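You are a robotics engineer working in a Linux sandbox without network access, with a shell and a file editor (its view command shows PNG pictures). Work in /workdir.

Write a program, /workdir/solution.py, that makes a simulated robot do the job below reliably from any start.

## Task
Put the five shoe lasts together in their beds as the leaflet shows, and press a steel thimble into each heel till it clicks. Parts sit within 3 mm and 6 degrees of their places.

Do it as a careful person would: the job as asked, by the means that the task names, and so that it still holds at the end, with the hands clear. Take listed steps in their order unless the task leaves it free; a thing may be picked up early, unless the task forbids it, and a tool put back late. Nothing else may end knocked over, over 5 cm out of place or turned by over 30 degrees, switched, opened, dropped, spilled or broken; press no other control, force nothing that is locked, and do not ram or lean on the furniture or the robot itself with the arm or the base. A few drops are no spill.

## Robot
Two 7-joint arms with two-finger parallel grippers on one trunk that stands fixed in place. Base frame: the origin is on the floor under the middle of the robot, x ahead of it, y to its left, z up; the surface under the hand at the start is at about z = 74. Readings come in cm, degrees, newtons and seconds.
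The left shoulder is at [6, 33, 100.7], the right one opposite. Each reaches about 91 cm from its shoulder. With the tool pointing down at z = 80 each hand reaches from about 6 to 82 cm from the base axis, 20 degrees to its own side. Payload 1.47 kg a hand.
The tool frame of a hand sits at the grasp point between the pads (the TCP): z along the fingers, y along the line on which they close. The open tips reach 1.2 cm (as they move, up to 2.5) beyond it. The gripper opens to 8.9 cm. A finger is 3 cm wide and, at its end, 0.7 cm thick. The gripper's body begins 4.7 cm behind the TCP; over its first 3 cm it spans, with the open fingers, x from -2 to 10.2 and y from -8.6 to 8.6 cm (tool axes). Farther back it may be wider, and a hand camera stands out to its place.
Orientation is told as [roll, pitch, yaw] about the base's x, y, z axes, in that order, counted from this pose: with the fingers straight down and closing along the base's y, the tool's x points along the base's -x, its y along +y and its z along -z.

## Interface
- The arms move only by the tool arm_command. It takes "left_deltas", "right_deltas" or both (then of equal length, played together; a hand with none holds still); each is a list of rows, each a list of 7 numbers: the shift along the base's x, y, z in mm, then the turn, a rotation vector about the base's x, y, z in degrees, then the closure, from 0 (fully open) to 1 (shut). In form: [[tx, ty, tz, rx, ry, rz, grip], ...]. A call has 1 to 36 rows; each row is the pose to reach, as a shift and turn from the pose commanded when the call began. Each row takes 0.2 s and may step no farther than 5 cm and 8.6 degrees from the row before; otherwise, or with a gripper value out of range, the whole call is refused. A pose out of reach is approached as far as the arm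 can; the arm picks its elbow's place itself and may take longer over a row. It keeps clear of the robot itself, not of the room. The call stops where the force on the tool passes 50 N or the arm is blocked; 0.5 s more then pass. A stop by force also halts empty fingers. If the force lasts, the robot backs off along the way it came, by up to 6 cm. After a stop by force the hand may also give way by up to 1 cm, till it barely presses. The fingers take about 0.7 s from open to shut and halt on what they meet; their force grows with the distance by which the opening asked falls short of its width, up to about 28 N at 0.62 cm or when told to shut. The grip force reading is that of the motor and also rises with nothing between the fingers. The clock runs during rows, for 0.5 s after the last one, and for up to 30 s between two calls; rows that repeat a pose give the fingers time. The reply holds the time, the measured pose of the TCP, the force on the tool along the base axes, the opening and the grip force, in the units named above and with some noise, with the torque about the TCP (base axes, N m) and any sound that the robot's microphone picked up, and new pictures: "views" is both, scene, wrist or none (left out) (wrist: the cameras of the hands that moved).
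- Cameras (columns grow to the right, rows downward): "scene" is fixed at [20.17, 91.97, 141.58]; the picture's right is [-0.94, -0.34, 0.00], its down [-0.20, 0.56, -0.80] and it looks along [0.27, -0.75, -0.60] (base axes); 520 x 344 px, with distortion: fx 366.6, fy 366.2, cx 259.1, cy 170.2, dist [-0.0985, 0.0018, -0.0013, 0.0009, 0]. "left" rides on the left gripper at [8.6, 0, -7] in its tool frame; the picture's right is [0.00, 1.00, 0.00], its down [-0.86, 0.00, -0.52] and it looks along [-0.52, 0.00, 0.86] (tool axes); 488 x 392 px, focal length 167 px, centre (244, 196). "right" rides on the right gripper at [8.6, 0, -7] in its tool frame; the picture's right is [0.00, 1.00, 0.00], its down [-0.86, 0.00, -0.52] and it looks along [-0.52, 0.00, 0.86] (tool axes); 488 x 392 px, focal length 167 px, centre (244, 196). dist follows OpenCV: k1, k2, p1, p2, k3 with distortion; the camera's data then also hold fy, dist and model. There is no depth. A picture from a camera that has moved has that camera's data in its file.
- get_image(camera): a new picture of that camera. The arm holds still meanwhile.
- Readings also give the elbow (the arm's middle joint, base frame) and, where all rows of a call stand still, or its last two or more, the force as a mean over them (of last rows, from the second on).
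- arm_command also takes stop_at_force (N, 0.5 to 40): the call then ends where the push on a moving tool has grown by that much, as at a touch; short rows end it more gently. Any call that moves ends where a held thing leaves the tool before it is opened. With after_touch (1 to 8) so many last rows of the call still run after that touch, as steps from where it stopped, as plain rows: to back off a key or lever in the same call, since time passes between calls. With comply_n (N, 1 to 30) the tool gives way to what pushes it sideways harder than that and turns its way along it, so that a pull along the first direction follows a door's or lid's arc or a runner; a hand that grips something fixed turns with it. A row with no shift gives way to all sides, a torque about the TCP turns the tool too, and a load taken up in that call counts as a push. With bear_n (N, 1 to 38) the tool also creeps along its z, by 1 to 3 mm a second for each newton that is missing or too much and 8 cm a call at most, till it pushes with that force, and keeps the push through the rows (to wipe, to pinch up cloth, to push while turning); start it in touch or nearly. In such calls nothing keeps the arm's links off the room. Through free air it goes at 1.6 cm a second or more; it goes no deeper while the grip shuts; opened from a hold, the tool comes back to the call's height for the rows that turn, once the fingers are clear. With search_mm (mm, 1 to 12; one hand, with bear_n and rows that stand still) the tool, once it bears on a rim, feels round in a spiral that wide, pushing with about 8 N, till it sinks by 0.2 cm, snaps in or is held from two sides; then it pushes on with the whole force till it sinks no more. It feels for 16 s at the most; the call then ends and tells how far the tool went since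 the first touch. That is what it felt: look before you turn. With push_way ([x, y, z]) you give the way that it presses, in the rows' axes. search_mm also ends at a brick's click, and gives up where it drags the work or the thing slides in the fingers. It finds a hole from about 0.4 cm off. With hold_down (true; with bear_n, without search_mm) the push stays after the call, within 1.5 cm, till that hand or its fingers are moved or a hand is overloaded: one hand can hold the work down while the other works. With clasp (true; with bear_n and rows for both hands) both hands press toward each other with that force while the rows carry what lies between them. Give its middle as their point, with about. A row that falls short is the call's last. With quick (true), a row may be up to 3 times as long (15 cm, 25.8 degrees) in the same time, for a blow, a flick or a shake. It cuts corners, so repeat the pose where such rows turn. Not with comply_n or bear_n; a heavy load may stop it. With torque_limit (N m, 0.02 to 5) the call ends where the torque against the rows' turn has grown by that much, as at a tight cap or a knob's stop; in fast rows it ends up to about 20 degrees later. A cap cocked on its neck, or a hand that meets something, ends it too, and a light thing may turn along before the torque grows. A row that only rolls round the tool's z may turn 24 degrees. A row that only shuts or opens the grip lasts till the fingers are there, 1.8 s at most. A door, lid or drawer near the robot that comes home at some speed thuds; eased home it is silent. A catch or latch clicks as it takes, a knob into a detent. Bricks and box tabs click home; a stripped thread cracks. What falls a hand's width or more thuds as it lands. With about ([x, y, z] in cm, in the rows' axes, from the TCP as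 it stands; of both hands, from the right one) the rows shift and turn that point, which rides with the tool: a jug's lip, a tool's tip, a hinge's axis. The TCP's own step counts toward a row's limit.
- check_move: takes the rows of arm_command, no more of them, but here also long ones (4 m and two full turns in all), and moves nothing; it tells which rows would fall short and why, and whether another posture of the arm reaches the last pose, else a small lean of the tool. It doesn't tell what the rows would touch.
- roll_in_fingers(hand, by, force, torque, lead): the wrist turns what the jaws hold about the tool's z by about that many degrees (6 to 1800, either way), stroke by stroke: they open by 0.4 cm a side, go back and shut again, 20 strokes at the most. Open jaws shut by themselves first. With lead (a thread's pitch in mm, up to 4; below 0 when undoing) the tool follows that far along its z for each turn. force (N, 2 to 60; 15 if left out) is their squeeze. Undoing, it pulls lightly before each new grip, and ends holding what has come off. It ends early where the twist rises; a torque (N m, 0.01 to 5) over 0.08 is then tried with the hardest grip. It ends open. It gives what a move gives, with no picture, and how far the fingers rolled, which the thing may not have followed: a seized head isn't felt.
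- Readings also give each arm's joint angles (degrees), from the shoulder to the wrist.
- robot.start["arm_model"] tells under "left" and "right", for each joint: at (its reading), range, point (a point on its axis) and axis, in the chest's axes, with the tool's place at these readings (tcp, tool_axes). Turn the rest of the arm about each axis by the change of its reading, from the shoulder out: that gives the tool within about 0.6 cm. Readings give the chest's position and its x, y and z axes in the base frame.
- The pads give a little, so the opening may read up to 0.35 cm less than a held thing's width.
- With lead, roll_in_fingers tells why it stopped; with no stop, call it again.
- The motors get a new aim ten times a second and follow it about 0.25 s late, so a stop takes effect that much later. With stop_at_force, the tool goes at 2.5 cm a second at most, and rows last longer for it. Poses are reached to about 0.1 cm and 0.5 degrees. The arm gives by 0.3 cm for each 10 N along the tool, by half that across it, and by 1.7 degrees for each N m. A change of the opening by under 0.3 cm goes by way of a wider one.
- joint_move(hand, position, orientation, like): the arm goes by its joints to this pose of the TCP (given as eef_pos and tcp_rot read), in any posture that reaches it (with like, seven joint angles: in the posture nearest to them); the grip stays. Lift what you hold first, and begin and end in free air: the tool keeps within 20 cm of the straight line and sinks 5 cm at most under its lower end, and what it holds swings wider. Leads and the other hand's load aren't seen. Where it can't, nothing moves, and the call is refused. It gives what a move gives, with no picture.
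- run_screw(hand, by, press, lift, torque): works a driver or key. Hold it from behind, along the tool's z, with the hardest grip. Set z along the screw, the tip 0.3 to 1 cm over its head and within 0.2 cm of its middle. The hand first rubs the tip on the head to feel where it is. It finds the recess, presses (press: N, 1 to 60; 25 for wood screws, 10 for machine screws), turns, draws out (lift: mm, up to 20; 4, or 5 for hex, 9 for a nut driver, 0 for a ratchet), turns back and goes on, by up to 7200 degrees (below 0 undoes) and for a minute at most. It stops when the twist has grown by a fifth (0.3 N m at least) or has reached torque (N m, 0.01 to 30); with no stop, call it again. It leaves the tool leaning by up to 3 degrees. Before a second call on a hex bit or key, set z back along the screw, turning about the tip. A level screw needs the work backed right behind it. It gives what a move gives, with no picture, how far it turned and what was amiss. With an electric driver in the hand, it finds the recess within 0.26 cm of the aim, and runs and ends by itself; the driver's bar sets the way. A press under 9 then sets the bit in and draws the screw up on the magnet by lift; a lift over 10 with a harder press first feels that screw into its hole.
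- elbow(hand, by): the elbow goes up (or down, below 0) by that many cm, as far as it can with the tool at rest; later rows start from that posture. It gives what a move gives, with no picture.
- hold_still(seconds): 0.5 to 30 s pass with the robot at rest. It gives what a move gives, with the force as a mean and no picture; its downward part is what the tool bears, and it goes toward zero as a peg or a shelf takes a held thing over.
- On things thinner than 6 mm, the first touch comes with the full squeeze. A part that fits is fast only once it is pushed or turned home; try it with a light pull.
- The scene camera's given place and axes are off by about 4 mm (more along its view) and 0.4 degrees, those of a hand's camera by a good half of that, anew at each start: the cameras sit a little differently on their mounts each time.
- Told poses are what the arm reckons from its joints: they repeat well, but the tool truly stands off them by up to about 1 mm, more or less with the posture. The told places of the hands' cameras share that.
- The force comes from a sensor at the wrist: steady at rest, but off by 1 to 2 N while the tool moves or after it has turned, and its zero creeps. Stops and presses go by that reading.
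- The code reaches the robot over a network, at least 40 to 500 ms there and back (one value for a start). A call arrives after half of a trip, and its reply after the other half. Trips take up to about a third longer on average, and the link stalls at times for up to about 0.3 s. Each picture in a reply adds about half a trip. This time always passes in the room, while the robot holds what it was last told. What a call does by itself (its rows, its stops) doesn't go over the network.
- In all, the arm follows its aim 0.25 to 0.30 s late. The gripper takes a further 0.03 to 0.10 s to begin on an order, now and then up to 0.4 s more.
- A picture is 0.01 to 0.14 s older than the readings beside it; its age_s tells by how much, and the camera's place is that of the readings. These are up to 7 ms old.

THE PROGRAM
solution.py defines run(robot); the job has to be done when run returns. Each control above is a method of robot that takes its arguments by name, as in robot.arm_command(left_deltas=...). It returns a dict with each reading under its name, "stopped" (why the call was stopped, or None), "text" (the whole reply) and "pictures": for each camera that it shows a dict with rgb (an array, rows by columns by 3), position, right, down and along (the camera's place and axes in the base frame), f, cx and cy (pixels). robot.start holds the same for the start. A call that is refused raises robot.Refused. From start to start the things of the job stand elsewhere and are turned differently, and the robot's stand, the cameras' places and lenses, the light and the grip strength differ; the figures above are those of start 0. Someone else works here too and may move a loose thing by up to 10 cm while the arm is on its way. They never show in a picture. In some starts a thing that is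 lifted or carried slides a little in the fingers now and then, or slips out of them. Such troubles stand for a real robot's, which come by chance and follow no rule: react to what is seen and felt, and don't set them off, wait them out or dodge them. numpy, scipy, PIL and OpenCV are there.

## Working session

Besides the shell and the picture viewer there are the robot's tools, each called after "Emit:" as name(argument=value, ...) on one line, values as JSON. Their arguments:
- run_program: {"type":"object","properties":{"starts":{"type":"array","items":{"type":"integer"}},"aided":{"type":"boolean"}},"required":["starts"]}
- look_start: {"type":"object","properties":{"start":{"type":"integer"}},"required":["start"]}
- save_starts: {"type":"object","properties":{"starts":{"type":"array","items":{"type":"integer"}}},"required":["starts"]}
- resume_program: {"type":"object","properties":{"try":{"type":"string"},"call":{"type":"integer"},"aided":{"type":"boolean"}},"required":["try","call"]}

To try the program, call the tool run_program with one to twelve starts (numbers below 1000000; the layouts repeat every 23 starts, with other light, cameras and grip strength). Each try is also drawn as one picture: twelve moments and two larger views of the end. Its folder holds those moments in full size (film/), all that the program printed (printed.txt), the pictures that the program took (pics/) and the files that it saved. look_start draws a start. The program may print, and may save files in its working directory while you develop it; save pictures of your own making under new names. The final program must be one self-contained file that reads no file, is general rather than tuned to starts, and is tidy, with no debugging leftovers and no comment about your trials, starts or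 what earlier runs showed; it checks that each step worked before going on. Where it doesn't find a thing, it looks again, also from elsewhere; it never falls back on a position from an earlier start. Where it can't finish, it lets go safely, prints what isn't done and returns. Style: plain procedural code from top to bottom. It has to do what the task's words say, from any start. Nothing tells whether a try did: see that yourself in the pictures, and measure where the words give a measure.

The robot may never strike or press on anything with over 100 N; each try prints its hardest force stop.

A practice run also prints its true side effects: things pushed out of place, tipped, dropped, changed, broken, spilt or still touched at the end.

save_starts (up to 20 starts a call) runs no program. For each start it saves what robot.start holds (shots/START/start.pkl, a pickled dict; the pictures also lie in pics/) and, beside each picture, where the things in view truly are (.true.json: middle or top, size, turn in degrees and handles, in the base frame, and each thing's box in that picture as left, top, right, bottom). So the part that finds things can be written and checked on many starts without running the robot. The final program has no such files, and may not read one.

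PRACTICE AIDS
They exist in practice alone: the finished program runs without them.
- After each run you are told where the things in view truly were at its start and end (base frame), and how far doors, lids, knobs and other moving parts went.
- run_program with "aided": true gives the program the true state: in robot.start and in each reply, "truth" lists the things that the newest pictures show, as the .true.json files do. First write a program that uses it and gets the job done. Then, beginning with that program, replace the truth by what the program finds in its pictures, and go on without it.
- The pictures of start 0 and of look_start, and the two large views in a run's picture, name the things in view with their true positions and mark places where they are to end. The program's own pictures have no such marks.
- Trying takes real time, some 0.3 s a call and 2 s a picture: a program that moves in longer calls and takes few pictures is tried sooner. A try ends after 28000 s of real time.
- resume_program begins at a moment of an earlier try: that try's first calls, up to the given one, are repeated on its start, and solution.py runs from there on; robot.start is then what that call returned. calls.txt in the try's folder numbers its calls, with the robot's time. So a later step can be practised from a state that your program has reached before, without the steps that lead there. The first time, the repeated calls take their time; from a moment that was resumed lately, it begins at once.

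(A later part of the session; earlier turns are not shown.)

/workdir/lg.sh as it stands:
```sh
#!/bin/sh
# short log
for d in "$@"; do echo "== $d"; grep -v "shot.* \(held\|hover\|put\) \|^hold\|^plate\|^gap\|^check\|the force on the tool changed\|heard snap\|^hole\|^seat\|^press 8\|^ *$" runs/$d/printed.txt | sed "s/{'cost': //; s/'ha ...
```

Emit:
run_program(starts=[5,16,11,21,19,20], aided=true)

```text
start 5: the program ran to its end; ended at 1718 s after 920 calls; force stops 0; side effects: none; picture: runs/023_start5/film.png
truly, at the start (base frame, cm): yellow last forepart middle [76.7, 47.5, 76.7], turned -52.0 degrees; yellow last heel middle [53.6, -13.7, 76.8], turned -149.0 degrees; green last forepart middle [54.9, 27.7, 76.7], turned -132.0 degrees; green last heel middle [89.3, -17.1, 76.8], turned -115.0 degrees; orange last forepart middle [53.5, 51.5, 76.7], turned 172.0 degrees; orange last heel middle [83.5, -3.8, 76.8], turned 118.0 degrees; blue last forepart middle [77.3, 34.3, 76.7], turned -46.0 degrees; blue last heel middle [66.1, -18.0, 76.8], turned -21.0 degrees; red last forepart middle [53.1, 39.7, 76.7], turned -105.0 degrees; red last heel middle [71.2, -31.0, 76.8], turned -125.0 degrees; steel thimble middle [83.4, 15.1, 75.4], turned 56.0 degrees; steel thimble middle [63.0, 33.6, 75.4], turned 173.0 degrees; steel thimble middle [46.8, 0.5, 75.4], turned -108.0 degrees; steel thimble middle [56.6, 14.6, 74.7], turned 78.0 degrees; steel thimble middle [47.0, 20.2, 75.4], turned -3.0 degrees; thimble block middle [52.5, 8.0, 74.8], turned -90.0 degrees
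truly, at the end (base frame, cm): yellow last forepart middle [70.9, 22.8, 77.9], turned -89.0 degrees; yellow last heel middle [64.1, 22.8, 78.0], turned -89.0 degrees; green last forepart middle [71.2, 15.4, 77.9], turned -89.0 degrees; green last heel middle [64.1, 15.5, 78.0], turned -90.0 degrees; orange last forepart middle [71.8, 8.1, 77.9], turned -90.0 degrees; orange last heel middle [64.4, 8.2, 78.0], turned -90.0 degrees; blue last forepart middle [72.2, 0.6, 77.9], turned -90.0 degrees; blue last heel middle [64.4, 0.7, 78.0], turned -90.0 degrees; red last forepart middle [72.7, -6.8, 77.9], turned -90.0 degrees; red last heel middle [64.6, -6.7, 78.0], turned -89.0 degrees; steel thimble middle [63.7, 8.1, 79.7], turned 171.0 degrees; steel thimble middle [63.8, 22.7, 79.7], turned 34.0 degrees; steel thimble middle [66.3, 30.7, 75.4], turned -47.0 degrees; steel thimble middle [63.6, 15.4, 79.7], turned -137.0 degrees
at orange forepart 3 0.93 [ 0.13  0.06 -0.03] [-0.08 -0.39 -0.54]
seat blue forepart 3 1.0 [ 0.08  0.02 -0.03] [ 0.49  0.11 -0.4 ]
seat red forepart 3 0.97 [-0.06 -0.02 -0.01] [ 1.11 -1.28  0.16]
seat orange heel 3 0.96 [0.02 0.06 0.02] [-0.93 -0.52 -0.52]
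seat blue heel 3 0.94 [-0.04  0.06  0.  ] [-0.15  0.14 -0.24]
seat red heel 3 0.95 [-0.03 -0.01  0.01] [-0.06  0.2   0.37]
seat yellow forepart 3 0.99 [ 0.18  0.03 -0.05] [-0.54 -0.34  0.31]
seat green forepart 3 0.9 [ 0.03  0.05 -0.08] [-0.2  -0.24  0.06]
seat orange forepart 3 0.97 [0.03 0.07 0.02] [-0.06 -1.67 -0.05]
seat yellow heel 3 0.84 [ 0.03 -0.01 -0.03] [-0.53  0.76  1.59]
seat green heel 3 0.87 [-0.1   0.02 -0.05] [ 0.16  0.41 -0.09]
seat orange heel 3 0.88 [ 0.03  0.09 -0.03] [ 0.04  0.01 -0.23]
Not done: no thimble has clicked into the red heel
{'joint_move': (169, 497), 'arm_command': (419, 971), 'get_image': (332, 370)}
                                                                                                                                                                                                                                                                                                                                                                                                                                                                                                                                                                                                                                                                                                                                                                                                                                                                                                                                                                                                                                                                                                                                                                                                                                                                                                                                                                                                                                                                                                                                                            
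RESULT ['no thimble has clicked into the red heel'] [1, 2, 1, 1, 2, 1, 2, 2, 1, 1, 1, 1, 1, 1, 14]

start 16: the program ran to its end; ended at 859 s after 513 calls; force stops 0; side effects: none; picture: runs/023_start16/film.png
truly, at the start (base frame, cm): yellow last forepart middle [76.7, 40.1, 76.7], turned 119.0 degrees; yellow last heel middle [42.7, -18.9, 76.8], turned -177.0 degrees; green last forepart middle [42.0, 24.2, 76.7], turned -162.0 degrees; green last heel middle [70.3, -35.5, 76.8], turned -70.0 degrees; orange last forepart middle [55.3, 47.8, 76.7], turned 59.0 degrees; orange last heel middle [50.0, -32.3, 76.8], turned 175.0 degrees; blue last forepart middle [69.7, 27.8, 76.7], turned -81.0 degrees; blue last heel middle [73.5, -8.6, 76.8], turned -12.0 degrees; red last forepart middle [48.5, 36.3, 76.7], turned -93.0 degrees; red last heel middle [41.7, -37.2, 76.8], turned 51.0 degrees; steel thimble middle [38.1, 11.8, 75.4], turned -88.0 degrees; steel thimble middle [46.2, 13.6, 74.7], turned 85.0 degrees; steel thimble middle [36.1, 0.6, 75.4], turned -146.0 degrees; steel thimble middle [64.2, -24.7, 75.4], turned -102.0 degrees; steel thimble middle [36.7, 8.4, 75.4], turned -85.0 degrees; thimble block middle [42.5, 3.0, 74.8], turned -90.0 degrees
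truly, at the end (base frame, cm): yellow last forepart middle [61.0, 17.8, 77.9], turned -90.0 degrees; yellow last heel middle [54.2, 17.9, 78.0], turned -90.0 degrees; green last forepart middle [61.2, 10.5, 77.9], turned -90.0 degrees; green last heel middle [54.1, 10.6, 78.0], turned -90.0 degrees; orange last forepart middle [61.9, 3.0, 77.9], turned -90.0 degrees; orange last heel middle [54.4, 3.2, 78.0], turned -90.0 degrees; blue last forepart middle [62.2, -4.4, 77.9], turned -91.0 degrees; blue last heel middle [54.5, -4.2, 78.0], turned -91.0 degrees; red last forepart middle [62.7, -11.8, 77.9], turned -90.0 degrees; red last heel middle [54.6, -11.7, 78.0], turned -89.0 degrees; steel thimble middle [53.8, 17.8, 79.7], turned -165.0 degrees; steel thimble middle [53.6, 10.5, 79.7], turned -44.0 degrees; steel thimble middle [53.7, -11.8, 79.7], turned 157.0 degrees; steel thimble middle [53.8, 3.1, 79.7], turned 84.0 degrees; steel thimble middle [53.7, -4.3, 79.7], turned 34.0 degrees
ss 8 [0.08 0.03 0.5 ] [-1.3, -0.4, 7.0]
seat orange forepart 3 1.0 [ 0.15  0.05 -0.07] [-0.34 -0.26 -0.25]
seat blue forepart 3 0.95 [ 0.07 -0.05  0.02] [ 0.12  0.69 -0.29]
seat red forepart 3 0.97 [ 0.06 -0.01  0.02] [ 1.27  0.55 -0.2 ]
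seat orange heel 3 0.9 [ 0.05  0.07 -0.04] [-0.62  0.5   0.46]
seat blue heel 3 0.91 [ 0.02  0.05 -0.  ] [-1.09 -0.11 -0.75]
seat red heel 3 0.86 [-0.05 -0.   -0.04] [ 0.49 -0.26  0.33]
seat yellow forepart 3 0.98 [ 0.24 -0.02 -0.1 ] [-0.5  -0.29 -0.36]
seat green forepart 3 0.89 [ 0.05  0.09 -0.09] [-0.34 -0.17  0.15]
seat orange forepart 3 0.92 [ 0.18  0.06 -0.07] [-0.24 -0.33 -0.11]
seat yellow heel 3 0.91 [ 0.15 -0.01 -0.05] [-1.26  0.48  0.15]
seat green heel 3 0.96 [-0.05  0.1  -0.01] [ 0.32  0.28 -0.09]
seat orange heel 3 0.9 [0.11 0.06 0.01] [-0.43  0.47 -0.47]
All five lasts are together, with their thimbles.
{'joint_move': (101, 221), 'arm_command': (251, 562), 'get_image': (161, 147)}
                                                                                                                                                                                                                                                                                                                                                                                                                                                                                                                                                                                                                                                                                                                                                                                                                                                                                                                                                                                                                                                                                                                                                                                                                                                                                                                                                                                                                                                                                                                                                            
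RESULT [] [1, 1, 1, 1, 1, 1, 1, 1, 1, 1, 1, 2, 4, 1, 3]

start 11: the program ran to its end; ended at 817 s after 559 calls; force stops 0; side effects: none; picture: runs/023_start11/film.png
truly, at the start (base frame, cm): yellow last forepart middle [77.7, 26.1, 76.7], turned 168.0 degrees; yellow last heel middle [69.9, -21.5, 76.8], turned -7.0 degrees; green last forepart middle [54.8, 32.9, 76.7], turned 14.0 degrees; green last heel middle [58.8, -27.4, 76.8], turned 90.0 degrees; orange last forepart middle [54.4, 53.1, 76.7], turned 96.0 degrees; orange last heel middle [79.7, 4.3, 76.8], turned 172.0 degrees; blue last forepart middle [71.3, 39.0, 76.7], turned -85.0 degrees; blue last heel middle [79.3, -20.7, 76.8], turned -51.0 degrees; red last forepart middle [53.9, 43.4, 76.7], turned -93.0 degrees; red last heel middle [75.7, -30.6, 76.8], turned -142.0 degrees; steel thimble middle [46.6, 26.5, 75.4], turned 17.0 degrees; steel thimble middle [44.5, 39.0, 75.4], turned 150.0 degrees; steel thimble middle [51.4, 7.2, 75.4], turned 63.0 degrees; steel thimble middle [72.8, -13.9, 75.4], turned 51.0 degrees; steel thimble middle [80.1, -4.6, 75.4], turned -106.0 degrees; thimble block middle [47.5, 8.0, 74.8], turned -90.0 degrees
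truly, at the end (base frame, cm): yellow last forepart middle [65.8, 22.8, 77.9], turned -90.0 degrees; yellow last heel middle [59.0, 22.9, 78.0], turned -90.0 degrees; green last forepart middle [66.3, 15.4, 77.9], turned -90.0 degrees; green last heel middle [59.2, 15.4, 78.0], turned -90.0 degrees; orange last forepart middle [66.8, 8.0, 77.9], turned -90.0 degrees; orange last heel middle [79.7, 4.3, 76.8], turned 172.0 degrees; blue last forepart middle [67.4, 0.6, 77.9], turned -90.0 degrees; blue last heel middle [59.6, 0.7, 78.0], turned -90.0 degrees; red last forepart middle [67.7, -6.8, 77.9], turned -90.0 degrees; red last heel middle [59.6, -6.7, 78.0], turned -90.0 degrees; steel thimble middle [58.7, 15.3, 79.7], turned -112.0 degrees; steel thimble middle [58.6, 22.8, 79.7], turned -46.0 degrees; steel thimble middle [58.8, 0.6, 79.7], turned -133.0 degrees; steel thimble middle [72.8, -13.9, 75.4], turned 51.0 degrees; steel thimble middle [58.6, -6.8, 79.7], turned -9.0 degrees
0.9 [ 0.03 -0.1  -0.03] [-0.14  0.09  0.31]
seat orange forepart 3 0.78 [ 0.13  0.01 -0.09] [-0.06 -0.35 -0.3 ]
seat blue forepart 3 0.89 [ 0.21  0.   -0.05] [-0.07 -0.23 -0.25]
seat red forepart 3 0.98 [-0.02 -0.   -0.01] [ 0.32 -0.23 -0.25]
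seat blue heel 3 0.95 [ 0.16 -0.05  0.04] [-0.4   0.36 -0.01]
seat red heel 3 0.94 [-0.02  0.02  0.06] [-0.42  0.12 -0.28]
seat yellow forepart 3 0.78 [ 0.04 -0.01 -0.03] [-0.49  0.11  0.96]
seat green forepart 3 0.83 [ 0.21 -0.03 -0.11] [ 0.09 -0.08 -0.08]
seat orange forepart 3 0.83 [0.14 0.   0.02] [ 0.21 -0.14 -0.1 ]
seat yellow heel 3 0.8 [-0.05 -0.08  0.05] [-1.32 -0.62 -0.76]
seat green heel 3 0.87 [ 0.07 -0.1   0.02] [-0.07  0.32  0.57]
Not done: the orange heel is not in its bed; no thimble has clicked into the orange heel
{'joint_move': (111, 228), 'arm_command': (257, 505), 'get_image': (191, 174)}
                                                                                                                                                                                                                                                                                                                                                                                                                                                                                                                                                                                                                                                                                                                                                                                                                                                                                                                                                                                                                                                                                                                                                                                                                                                                                                                                                                                                                                                                                                                                                            
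RESULT ['the orange heel is not in its bed', 'no thimble has clicked into the orange heel'] [2, 1, 1, 1, 1, 2, 1, 14, 1, 1, 1, 1, 1, 0, 1]

start 21: the program ran to its end; ended at 1917 s after 1252 calls; force stops 0; side effects: none; picture: runs/023_start21/film.png
truly, at the start (base frame, cm): yellow last forepart middle [80.7, 34.4, 76.7], turned 12.0 degrees; yellow last heel middle [51.9, -10.9, 76.8], turned -87.0 degrees; green last forepart middle [52.2, 54.2, 76.7], turned -167.0 degrees; green last heel middle [68.2, -22.9, 76.8], turned 44.0 degrees; orange last forepart middle [88.0, 49.7, 76.7], turned 25.0 degrees; orange last heel middle [57.2, -24.7, 76.8], turned 78.0 degrees; blue last forepart middle [52.4, 39.7, 76.7], turned -43.0 degrees; blue last heel middle [85.9, -20.6, 76.8], turned 139.0 degrees; red last forepart middle [68.7, 46.2, 76.7], turned 56.0 degrees; red last heel middle [53.4, -33.8, 76.8], turned 162.0 degrees; steel thimble middle [57.3, 31.5, 75.4], turned -18.0 degrees; steel thimble middle [53.5, 26.6, 75.4], turned -175.0 degrees; steel thimble middle [68.4, 35.0, 75.4], turned -78.0 degrees; steel thimble middle [57.9, 16.7, 75.4], turned -67.0 degrees; steel thimble middle [57.6, -3.1, 75.4], turned -72.0 degrees; thimble block middle [52.5, 8.0, 74.8], turned -90.0 degrees
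truly, at the end (base frame, cm): yellow last forepart middle [71.0, 22.8, 77.9], turned -89.0 degrees; yellow last heel middle [64.2, 22.7, 78.0], turned -89.0 degrees; green last forepart middle [71.4, 15.4, 77.9], turned -90.0 degrees; green last heel middle [64.4, 15.5, 78.0], turned -90.0 degrees; orange last forepart middle [92.3, 48.3, 76.7], turned 8.0 degrees; orange last heel middle [57.2, -24.7, 76.8], turned 78.0 degrees; blue last forepart middle [72.2, 0.6, 77.9], turned -89.0 degrees; blue last heel middle [64.4, 0.6, 78.0], turned -89.0 degrees; red last forepart middle [72.8, -6.8, 77.9], turned -90.0 degrees; red last heel middle [64.8, -6.7, 78.0], turned -90.0 degrees; steel thimble middle [63.9, 15.4, 79.7], turned 143.0 degrees; steel thimble middle [63.9, 22.6, 79.7], turned 75.0 degrees; steel thimble middle [57.9, 16.7, 75.4], turned -67.0 degrees
truly, parts that move: pink box right front ear turns from 90 (shut) to 0 (open) degrees: 0 at the start, 0 to 0 on the way, 0 at the end; pink box inner wall turns from 90 (shut) to 0 (open) degrees: 0 at the start, 0 to 0 on the way, 0 at the end
 [ 0.16 -0.15 -0.02] [-0.66  0.06  1.29]
seat green heel 3 0.82 [ 0.15  0.07 -0.02] [0.36 0.34 0.11]
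seat blue forepart 3 0.92 [ 0.03  0.   -0.06] [-0.14 -0.37  0.98]
seat red forepart 3 0.85 [ 0.14 -0.    0.08] [-0.65  0.46  0.28]
seat blue heel 3 0.9 [-0.09 -0.14 -0.04] [-0.58  0.29  0.65]
seat red heel 3 0.88 [0.11 0.01 0.06] [-0.73  0.84  0.11]
seat yellow forepart 3 0.97 [ 0.19 -0.08  0.15] [-0.24  1.35  2.25]
seat green forepart 3 0.92 [ 0.2   0.09 -0.12] [-0.25 -1.21 -0.17]
seat yellow heel 3 0.93 [ 0.17 -0.15 -0.01] [-0.51  0.16  1.32]
seat green heel 3 0.83 [ 0.15  0.07 -0.03] [0.08 0.42 0.19]
Not done: the orange forepart is not in its bed; the orange heel is not in its bed; no thimble has clicked into the orange heel
{'joint_move': (217, 568), 'arm_command': (558, 1013), 'get_image': (477, 445)}
                                                                                                                                                                                                                                                                                                                                                                                                                                                                                                                                                                                                                                                                                                                                                                                                                                                                                                                                                                                                                                                                                                                                                                                                                                                                                                                                                                                                                                                                                                                                                            
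RESULT ['the orange forepart is not in its bed', 'the orange heel is not in its bed', 'no thimble has clicked into the orange heel'] [2, 1, 14, 3, 2, 1, 1, 0, 2, 1, 1, 1, 1, 1, 14]

start 19: the program ran to its end; ended at 741 s after 471 calls; force stops 0; side effects: none; picture: runs/023_start19/film.png
truly, at the start (base frame, cm): yellow last forepart middle [60.4, 43.2, 76.7], turned 89.0 degrees; yellow last heel middle [60.4, -30.0, 76.8], turned -40.0 degrees; green last forepart middle [29.3, 23.1, 76.7], turned 18.0 degrees; green last heel middle [69.6, -24.6, 76.8], turned -72.0 degrees; orange last forepart middle [34.7, 38.4, 76.7], turned 38.0 degrees; orange last heel middle [34.1, -43.7, 76.8], turned 138.0 degrees; blue last forepart middle [54.4, 21.6, 76.7], turned -24.0 degrees; blue last heel middle [32.2, -27.0, 76.8], turned 28.0 degrees; red last forepart middle [41.9, 25.1, 76.7], turned -113.0 degrees; red last heel middle [54.7, -47.3, 76.8], turned 89.0 degrees; steel thimble middle [42.2, 13.3, 75.4], turned -121.0 degrees; steel thimble middle [37.4, -15.3, 75.4], turned 15.0 degrees; steel thimble middle [31.1, 10.2, 75.4], turned 15.0 degrees; steel thimble middle [45.9, -30.8, 75.4], turned 171.0 degrees; steel thimble middle [41.3, -29.9, 75.4], turned -13.0 degrees; shoe brush middle [52.0, 49.5, 75.3], turned -86.0 degrees
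truly, at the end (base frame, cm): yellow last forepart middle [50.9, 7.8, 77.9], turned -91.0 degrees; yellow last heel middle [44.1, 8.0, 78.0], turned -91.0 degrees; green last forepart middle [51.3, 0.4, 77.9], turned -90.0 degrees; green last heel middle [44.2, 0.5, 78.0], turned -90.0 degrees; orange last forepart middle [51.8, -7.0, 77.9], turned -89.0 degrees; orange last heel middle [44.4, -7.0, 78.0], turned -89.0 degrees; blue last forepart middle [52.3, -14.3, 77.9], turned -89.0 degrees; blue last heel middle [44.5, -14.3, 78.0], turned -90.0 degrees; red last forepart middle [52.8, -21.8, 77.9], turned -89.0 degrees; red last heel middle [44.7, -21.8, 78.0], turned -90.0 degrees; steel thimble middle [43.7, 7.9, 79.7], turned -11.0 degrees; steel thimble middle [43.7, -7.1, 79.7], turned 37.0 degrees; steel thimble middle [43.7, 0.5, 79.7], turned 14.0 degrees; steel thimble middle [43.8, -21.9, 79.7], turned 15.0 degrees; steel thimble middle [43.7, -14.4, 79.7], turned -141.0 degrees; cream jar middle [34.5, 49.5, 75.5], turned -90.0 degrees
truly, parts that move: pink box right front ear turns from 90 (shut) to 0 (open) degrees: 0 at the start, 0 to 0 on the way, 0 at the end
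nap
press 8 [ 0.09 -0.04  0.43] [-0.7, -0.6, 6.7]
seat orange forepart 3 1.0 [ 0.12  0.06 -0.16] [ 0.06 -0.55 -0.05]
seat blue forepart 3 1.0 [0.12 0.   0.01] [0.22 1.22 1.15]
seat red forepart 3 0.98 [ 0.19 -0.02  0.03] [0.41 1.38 0.11]
seat orange heel 3 0.95 [-0.03 -0.11 -0.02] [-0.8   0.03  0.55]
seat blue heel 3 0.96 [-0.02 -0.03  0.02] [-0.79 -0.05  0.11]
seat red heel 3 0.87 [ 0.04 -0.04 -0.04] [ 0.63 -0.11 -0.34]
seat yellow forepart 3 1.0 [ 0.12  0.08 -0.13] [-0.11 -0.3  -1.53]
seat green forepart 3 0.81 [ 0.11  0.03 -0.16] [ 0.04 -0.1  -0.72]
seat orange forepart 3 0.94 [ 0.11 -0.   -0.03] [0.43 0.6  0.44]
seat yellow heel 3 0.92 [-0.02  0.13 -0.02] [-0.74  0.33 -0.63]
seat green heel 3 0.82 [-0.04  0.03 -0.01] [-0.91 -0.1  -0.59]
seat orange heel 3 0.86 [-0.01 -0.09 -0.04] [ 0.68 -0.05  0.29]
All five lasts are together, with their thimbles.
{'joint_move': (82, 194), 'arm_command': (237, 499), 'get_image': (152, 124)}
                                                                                                                                                                                                                                                                                                                                                                                                                                                                                                                                                                                                                                                                                                                                                                                                                                                                                                                                                                                                                                                                                                                                                                                                                                                                                                                                                                                                                                                                                                                 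                                           
RESULT [] [2, 1, 1, 2, 2, 1, 1, 1, 1, 1, 2, 1, 1, 1, 1]

start 20: the program ran to its end; ended at 1069 s after 638 calls; force stops 0; side effects: none; picture: runs/023_start20/film.png
truly, at the start (base frame, cm): yellow last forepart middle [63.3, 30.5, 76.7], turned -85.0 degrees; yellow last heel middle [55.7, -27.0, 76.8], turned 132.0 degrees; green last forepart middle [49.1, 25.1, 76.7], turned 150.0 degrees; green last heel middle [79.9, -3.2, 76.8], turned -156.0 degrees; orange last forepart middle [60.5, 50.5, 76.7], turned 75.0 degrees; orange last heel middle [68.8, -34.0, 76.8], turned -101.0 degrees; blue last forepart middle [76.2, 30.7, 76.7], turned -100.0 degrees; blue last heel middle [75.2, -22.3, 76.8], turned 129.0 degrees; red last forepart middle [45.9, 37.6, 76.7], turned -89.0 degrees; red last heel middle [58.3, -36.9, 76.8], turned 17.0 degrees; steel thimble middle [76.4, 3.6, 75.4], turned 3.0 degrees; steel thimble middle [53.1, -19.9, 75.4], turned 140.0 degrees; steel thimble middle [45.2, -16.8, 75.4], turned -68.0 degrees; steel thimble middle [67.6, -23.1, 75.4], turned 20.0 degrees; steel thimble middle [43.0, 7.5, 75.4], turned 142.0 degrees; beeswax middle [57.2, 59.0, 75.1], turned -95.0 degrees
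truly, at the end (base frame, cm): yellow last forepart middle [66.0, 17.9, 77.9], turned -90.0 degrees; yellow last heel middle [59.2, 18.0, 78.0], turned -90.0 degrees; green last forepart middle [66.2, 10.4, 77.9], turned -89.0 degrees; green last heel middle [80.9, -3.6, 76.8], turned -159.0 degrees; orange last forepart middle [66.9, 3.0, 77.9], turned -89.0 degrees; orange last heel middle [59.4, 3.0, 78.0], turned -89.0 degrees; blue last forepart middle [67.2, -4.4, 77.9], turned -90.0 degrees; blue last heel middle [59.4, -4.3, 78.0], turned -90.0 degrees; red last forepart middle [67.8, -11.8, 77.9], turned -90.0 degrees; red last heel middle [59.7, -11.6, 78.0], turned -90.0 degrees; steel thimble middle [58.8, 2.9, 79.7], turned -112.0 degrees; steel thimble middle [58.7, -11.7, 79.7], turned 128.0 degrees; steel thimble middle [58.6, -4.4, 79.7], turned 116.0 degrees; steel thimble middle [67.6, -23.1, 75.4], turned 20.0 degrees; steel thimble middle [58.8, 17.9, 79.7], turned -113.0 degrees
truly, parts that move: pink box inner wall turns from 90 (shut) to 0 (open) degrees: 0 at the start, 0 to 0 on the way, 0 at the end
orepart 3 0.95 [ 0.22  0.06 -0.15] [-0.21 -0.33  0.33]
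seat blue forepart 3 0.98 [ 0.01  0.   -0.05] [ 0.09  0.06 -0.11]
seat red forepart 3 0.96 [ 0.02 -0.01 -0.02] [ 1.8  -1.65 -0.61]
seat orange heel 3 0.88 [ 0.11 -0.08 -0.03] [-0.09  0.16  0.59]
seat blue heel 3 0.91 [-0.09  0.01 -0.02] [ 0.24  0.19 -0.  ]
seat red heel 3 0.94 [0.05 0.07 0.03] [ 0.17  0.6  -0.53]
seat yellow forepart 3 0.99 [ 0.25  0.09 -0.06] [-0.35 -0.12 -0.29]
seat green forepart 3 0.86 [ 0.04  0.04 -0.09] [-0.5  -0.18  0.4 ]
seat orange forepart 3 0.9 [ 0.24  0.02 -0.06] [-0.14  0.02  0.71]
seat yellow heel 3 0.85 [ 0.19  0.14 -0.  ] [-0.49  0.28 -0.07]
seat orange heel 3 0.89 [ 0.16 -0.08  0.03] [0.08 0.35 0.54]
Not done: the green heel is not in its bed; no thimble has clicked into the green heel
{'joint_move': (95, 183), 'arm_command': (328, 757), 'get_image': (215, 202)}
                                                                                                                                                                                                                                                                                                                                                                                                                                                                                                                                                                                                                                                                                                                                                                                                                                                                                                                                                                                                                                                                                                                                                                                                                                                                                                                                                                                                                                                                                                                                                            
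RESULT ['the green heel is not in its bed', 'no thimble has clicked into the green heel'] [1, 1, 1, 1, 2, 1, 14, 1, 1, 1, 1, 1, 1, 0, 1]
```

```bash
cd /workdir; ./lg.sh 023_start11 | grep -v "^lead\|^thimble" | head -60;  ./lg.sh 023_start20 | grep -v "^lead\|^thimble" | head -70
```

```text
== 023_start11
plan orange forepart 7.52, 'left', 8.5, 5.3,  [-0.34 -0.03 -0.94] [ 0.93  0.09 -0.34]
plan green forepart 3.99, 'left', 8.36, 5.16,  [ 0.01  0.   -1.  ] [-0.25  0.97  0.  ]
plan yellow forepart 50.24, 'left', 8.22, 5.02, 'square': 'False', 'direct': 'False'} [ 0.14  0.31 -0.94] [-0.38 -0.86 -0.34]
staging 7.0 (array([ 44.59, -19.58,  74.  ]), array([0., 0., 1.]))
REFUSED joint_move it found no way there; nothing moved
   [112] shot 42 staged yellow forepart est-true [ 0.11  0.03 -0.  ] yaw 29.9/30 tilt 0.0/0 [47.7, -17.7, 76.7]
plan yellow forepart 4.09, 'left', 8.22, 5.02,  [-0.15 -0.09 -0.98] [ 0.85  0.49 -0.17]
plan red forepart 16.39, 'left', 7.94, 4.74,  [ 0.17 -0.01 -0.98] [ 0.98 -0.05  0.17]
plan blue forepart 7.67, 'left', 8.64, 5.44,  [ 0. -0. -1.] [1.   0.08 0.  ]
plan orange heel 46.84, 'left', 8.9, 6.45, 'direct': 'False'} [ 0.49 -0.07 -0.87] [ 0.86 -0.13  0.5 ]
   [184] shot 68 found orange heel est-true [ 0.1  -0.01  0.01] yaw -98.3/-98 tilt 0.0/0 [79.7, 4.3, 76.8]
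plan orange heel 46.84, 'left', 8.9, 6.45, 'direct': 'False'} [ 0.49 -0.07 -0.87] [ 0.86 -0.12  0.5 ]
   [194] shot 72 found orange heel est-true [ 0.09 -0.01 -0.  ] yaw -98.1/-98 tilt 0.0/0 [79.7, 4.3, 76.8]
plan orange heel 46.84, 'left', 8.9, 6.45, 'direct': 'False'} [ 0.49 -0.07 -0.87] [ 0.86 -0.12  0.5 ]
   [204] shot 76 found orange heel est-true [ 0.1  -0.01 -0.01] yaw -98.3/-98 tilt 0.2/0 [79.7, 4.3, 76.8]
plan orange heel 46.84, 'left', 8.9, 6.45, 'direct': 'False'} [ 0.49 -0.07 -0.87] [ 0.86 -0.12  0.5 ]
   [214] shot 80 found orange heel est-true [ 0.1   0.01 -0.02] yaw -98.2/-98 tilt 0.0/0 [79.7, 4.3, 76.8]
plan orange heel 46.84, 'left', 8.9, 6.45, 'direct': 'False'} [ 0.49 -0.07 -0.87] [ 0.86 -0.12  0.5 ]
   [224] shot 84 found orange heel est-true [0.08 0.   0.02] yaw -98.2/-98 tilt 0.0/0 [79.7, 4.3, 76.8]
plan orange heel 46.84, 'left', 8.9, 6.45, 'direct': 'False'} [ 0.49 -0.07 -0.87] [ 0.86 -0.12  0.5 ]
   [234] shot 88 found orange heel est-true [ 0.1  -0.01 -0.02] yaw -98.3/-98 tilt 0.1/0 [79.7, 4.3, 76.8]
plan orange heel 46.84, 'left', 8.9, 6.45, 'direct': 'False'} [ 0.5  -0.07 -0.87] [ 0.86 -0.13  0.5 ]
   [244] shot 92 found orange heel est-true [ 0.1  -0.   -0.01] yaw -98.2/-98 tilt 0.1/0 [79.7, 4.3, 76.8]
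plan orange heel 46.84, 'left', 8.9, 6.45, 'direct': 'False'} [ 0.5  -0.07 -0.87] [ 0.86 -0.12  0.5 ]
   [254] shot 96 found orange heel est-true [0.11 0.01 0.01] yaw -98.2/-98 tilt 0.3/0 [79.7, 4.3, 76.8]
plan orange heel 46.84, 'left', 8.9, 6.45, 'direct': 'False'} [ 0.5  -0.07 -0.87] [ 0.86 -0.13  0.5 ]
   [264] shot 100 found orange heel est-true [ 0.11 -0.   -0.01] yaw -98.3/-98 tilt 0.0/0 [79.7, 4.3, 76.8]
plan orange heel 46.84, 'left', 8.9, 6.45, 'direct': 'False'} [ 0.49 -0.07 -0.87] [ 0.86 -0.12  0.5 ]
   [274] shot 104 found orange heel est-true [ 0.11 -0.    0.  ] yaw -98.3/-98 tilt 0.2/0 [79.7, 4.3, 76.8]
plan orange heel 46.84, 'left', 8.9, 6.45, 'direct': 'False'} [ 0.5  -0.07 -0.87] [ 0.86 -0.13  0.5 ]
   [284] shot 108 found orange heel est-true [ 0.1 -0.  -0. ] yaw -98.3/-98 tilt 0.2/0 [79.7, 4.3, 76.8]
plan orange heel 46.84, 'left', 8.9, 6.45, 'direct': 'False'} [ 0.5  -0.07 -0.87] [ 0.86 -0.13  0.5 ]
   [294] shot 112 found orange heel est-true [ 0.1 -0.   0. ] yaw -98.2/-98 tilt 0.2/0 [79.7, 4.3, 76.8]
plan orange heel 46.84, 'left', 8.9, 6.45, 'direct': 'False'} [ 0.5  -0.07 -0.87] [ 0.86 -0.13  0.5 ]
   [304] shot 116 found orange heel est-true [ 0.1  0.  -0. ] yaw -98.3/-98 tilt 0.0/0 [79.7, 4.3, 76.8]
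plan orange heel 46.84, 'left', 8.9, 6.45, 'direct': 'False'} [ 0.49 -0.07 -0.87] [ 0.86 -0.12  0.5 ]
   [314] shot 120 found orange heel est-true [ 0.11  0.01 -0.02] yaw -98.3/-98 tilt 0.1/0 [79.7, 4.3, 76.8]
plan green heel 1.92, 'right', 7.43, 4.23,  [-0.17  0.   -0.98] [ 0.98 -0.   -0.17]
plan yellow heel 36.01, 'right', 7.32, 4.12, 'direct': 'False'} [-0.  0. -1.] [0.12 0.99 0.  ]
staging 8.76 (array([ 55.09, -24.87,  74.  ]), array([0., 0., 1.]))
   [351] shot 131 staged yellow heel est-true [0.01 0.02 0.  ] yaw -90.3/-90 tilt 0.0/0 [55.3, -21.9, 76.8]
plan yellow heel 9.05, 'left', 7.32, 4.12,  [-0.   -0.17 -0.98] [-0.01 -0.98  0.17]
plan red heel 1.39, 'right', 7.78, 4.58,  [ 0.11 -0.14 -0.98] [ 0.6  -0.78  0.17]
plan blue heel 8.78, 'right', 7.67, 4.47,  [ 0.27  0.21 -0.94] [-0.73 -0.59 -0.34]
REFUSED joint_move it found no way there; nothing moved
REFUSED joint_move it found no way there; nothing moved
plan thimble 0.0, 'left', 4.8, 1.6,  [ 0.  0. -1.] [-0.26 -0.97  0.  ]
plan thimble 0.0, 'left', 4.8, 1.6,  [ 0.  0. -1.] [ 0.97 -0.26  0.  ]
plan thimble 3.39, 'right', 4.8, 1.6,  [-0.17  0.   -0.98] [ 0.98  0.   -0.17]
plan thimble 10.01, 'right', 4.8, 1.6,  [ 0.33  0.09 -0.94] [0.91 0.24 0.34]
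Not done: the orange heel is not in its bed; no thimble has clicked into the orange heel
{'joint_move': (111, 228), 'arm_command': (257, 505), 'get_image': (191, 174)}
RESULT ['the orange heel is not in its bed', 'no thimble has clicked into the orange heel'] [2, 1, 1, 1, 1, 2, 1, 14, 1, 1, 1, 1, 1, 0, 1]
== 023_start20
plan orange forepart 4.13, 'left', 8.5, 5.3,  [-0. -0. -1.] [-0.97  0.25  0.  ]
plan green forepart 5.24, 'left', 8.36, 5.16,  [-0.09 -0.15 -0.98] [-0.49 -0.85  0.17]
plan yellow forepart 3.48, 'left', 8.22, 5.02,  [ 0. -0. -1.] [1.   0.09 0.  ]
plan red forepart 35.0, 'left', 8.78, 5.58, 'direct': 'False'} [ 0. -0. -1.] [1.   0.02 0.  ]
staging 21.07 (array([51.59, 32.86, 74.  ]), array([0., 0., 1.]))
   [125] shot 49 staged red forepart est-true [ 0.05 -0.05  0.01] yaw 0.3/0 tilt 0.0/0 [56.0, 32.9, 76.7]
plan red forepart 21.05, 'left', 7.94, 4.74,  [ 0.17  0.   -0.98] [0.98 0.   0.17]
plan blue forepart 9.11, 'left', 8.64, 5.44,  [ 0.17 -0.03 -0.98] [ 0.97 -0.17  0.17]
plan orange heel 0.76, 'right', 7.55, 4.35,  [ 0.  0. -1.] [ 0.98 -0.19  0.  ]
plan green heel 46.38, 'right', 8.9, 6.18, 'direct': 'False'} [ 0.46  0.2  -0.87] [0.79 0.34 0.5 ]
staging inf None
   [213] shot 78 found green heel est-true [ 0.09 -0.04  0.01] yaw -66.9/-67 tilt 0.4/0 [79.9, -3.2, 76.8]
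plan green heel 46.38, 'right', 8.9, 6.18, 'direct': 'False'} [ 0.46  0.2  -0.87] [0.8  0.34 0.5 ]
staging inf None
   [231] shot 84 found green heel est-true [ 0.06 -0.02  0.02] yaw -67.2/-67 tilt 0.4/0 [80.0, -3.2, 76.8]
plan green heel 46.38, 'right', 8.9, 6.18, 'direct': 'False'} [ 0.46  0.19 -0.87] [0.8  0.34 0.5 ]
staging inf None
   [249] shot 90 found green heel est-true [ 0.09 -0.05 -0.01] yaw -67.4/-67 tilt 0.5/0 [80.1, -3.2, 76.8]
plan green heel 46.38, 'right', 8.9, 6.18, 'direct': 'False'} [ 0.46  0.19 -0.87] [0.8  0.33 0.5 ]
staging inf None
   [267] shot 96 found green heel est-true [ 0.07 -0.06  0.05] yaw -67.7/-67 tilt 0.4/0 [80.2, -3.2, 76.8]
plan green heel 46.38, 'right', 8.9, 6.18, 'direct': 'False'} [ 0.46  0.19 -0.87] [0.8  0.33 0.5 ]
staging inf None
   [285] shot 102 found green heel est-true [ 0.08 -0.1   0.  ] yaw -68.2/-68 tilt 0.3/0 [80.3, -3.2, 76.8]
plan green heel 46.38, 'right', 8.9, 6.18, 'direct': 'False'} [ 0.46  0.18 -0.87] [0.8  0.32 0.5 ]
staging inf None
   [303] shot 108 found green heel est-true [ 0.1  -0.09  0.02] yaw -68.5/-68 tilt 0.3/0 [80.4, -3.2, 76.8]
plan green heel 46.38, 'right', 8.9, 6.18, 'direct': 'False'} [ 0.47  0.18 -0.87] [0.81 0.32 0.5 ]
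staging inf None
   [321] shot 114 found green heel est-true [ 0.09 -0.01  0.01] yaw -69.0/-68 tilt 0.5/0 [80.5, -3.3, 76.8]
plan green heel 46.38, 'right', 8.9, 6.18, 'direct': 'False'} [ 0.47  0.18 -0.87] [0.81 0.31 0.5 ]
staging inf None
   [339] shot 120 found green heel est-true [ 0.14 -0.07  0.  ] yaw -69.1/-69 tilt 0.5/0 [80.6, -3.3, 76.8]
plan green heel 46.38, 'right', 8.9, 6.18, 'direct': 'False'} [ 0.47  0.18 -0.87] [0.81 0.31 0.5 ]
staging inf None
   [357] shot 126 found green heel est-true [ 0.11 -0.05  0.02] yaw -68.9/-69 tilt 0.5/0 [80.7, -3.3, 76.8]
plan green heel 46.38, 'right', 8.9, 6.18, 'direct': 'False'} [ 0.47  0.18 -0.87] [0.81 0.31 0.5 ]
staging inf None
   [375] shot 132 found green heel est-true [ 0.12 -0.01  0.05] yaw -69.2/-69 tilt 0.1/0 [80.8, -3.4, 76.8]
plan green heel 46.38, 'right', 8.9, 6.18, 'direct': 'False'} [ 0.47  0.18 -0.87] [0.81 0.31 0.5 ]
staging inf None
   [393] shot 138 found green heel est-true [ 0.03 -0.06  0.02] yaw -69.5/-69 tilt 0.4/0 [81.0, -3.4, 76.8]
plan green heel 46.38, 'right', 8.9, 6.18, 'direct': 'False'} [ 0.47  0.17 -0.87] [0.81 0.3  0.5 ]
staging inf None
   [411] shot 144 found green heel est-true [ 0.12 -0.06  0.01] yaw -69.9/-69 tilt 0.4/0 [81.0, -3.4, 76.8]
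plan green heel 46.38, 'right', 8.9, 6.18, 'direct': 'False'} [ 0.47  0.17 -0.87] [0.81 0.3  0.5 ]
staging inf None
   [429] shot 150 found green heel est-true [ 0.11 -0.09  0.03] yaw -69.9/-69 tilt 0.5/0 [81.1, -3.4, 76.8]
plan green heel 46.38, 'right', 8.9, 6.18, 'direct': 'False'} [ 0.47  0.17 -0.87] [0.81 0.3  0.5 ]
staging inf None
   [447] shot 156 found green heel est-true [0.08 0.01 0.02] yaw -69.5/-69 tilt 0.5/0 [80.9, -3.6, 76.8]
plan yellow heel 8.49, 'right', 7.32, 4.12,  [-0.25 -0.23 -0.94] [ 0.7   0.63 -0.34]
plan red heel 0.0, 'right', 7.78, 4.58,  [-0. -0. -1.] [-0.3   0.96  0.  ]
plan blue heel 5.95, 'right', 7.67, 4.47,  [ 0.14  0.11 -0.98] [-0.77 -0.62 -0.17]
plan thimble 0.69, 'left', 4.8, 1.6,  [ 0.  0. -1.] [1. 0. 0.]
plan thimble 5.56, 'left', 4.8, 1.6,  [ 0.24 -0.24 -0.94] [ 0.66 -0.66  0.34]
plan thimble 0.0, 'right', 4.8, 1.6,  [ 0.  0. -1.] [ 0.71 -0.71  0.  ]
plan thimble 0.0, 'right', 4.8, 1.6,  [ 0.  0. -1.] [-0. -1.  0.]
Not done: the green heel is not in its bed; no thimble has clicked into the green heel
{'joint_move': (95, 183), 'arm_command': (328, 757), 'get_image': (215, 202)}
RESULT ['the green heel is not in its bed', 'no thimble has clicked into the green heel'] [1, 1, 1, 1, 2, 1, 14, 1, 1, 1, 1, 1, 1, 0, 1]
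```

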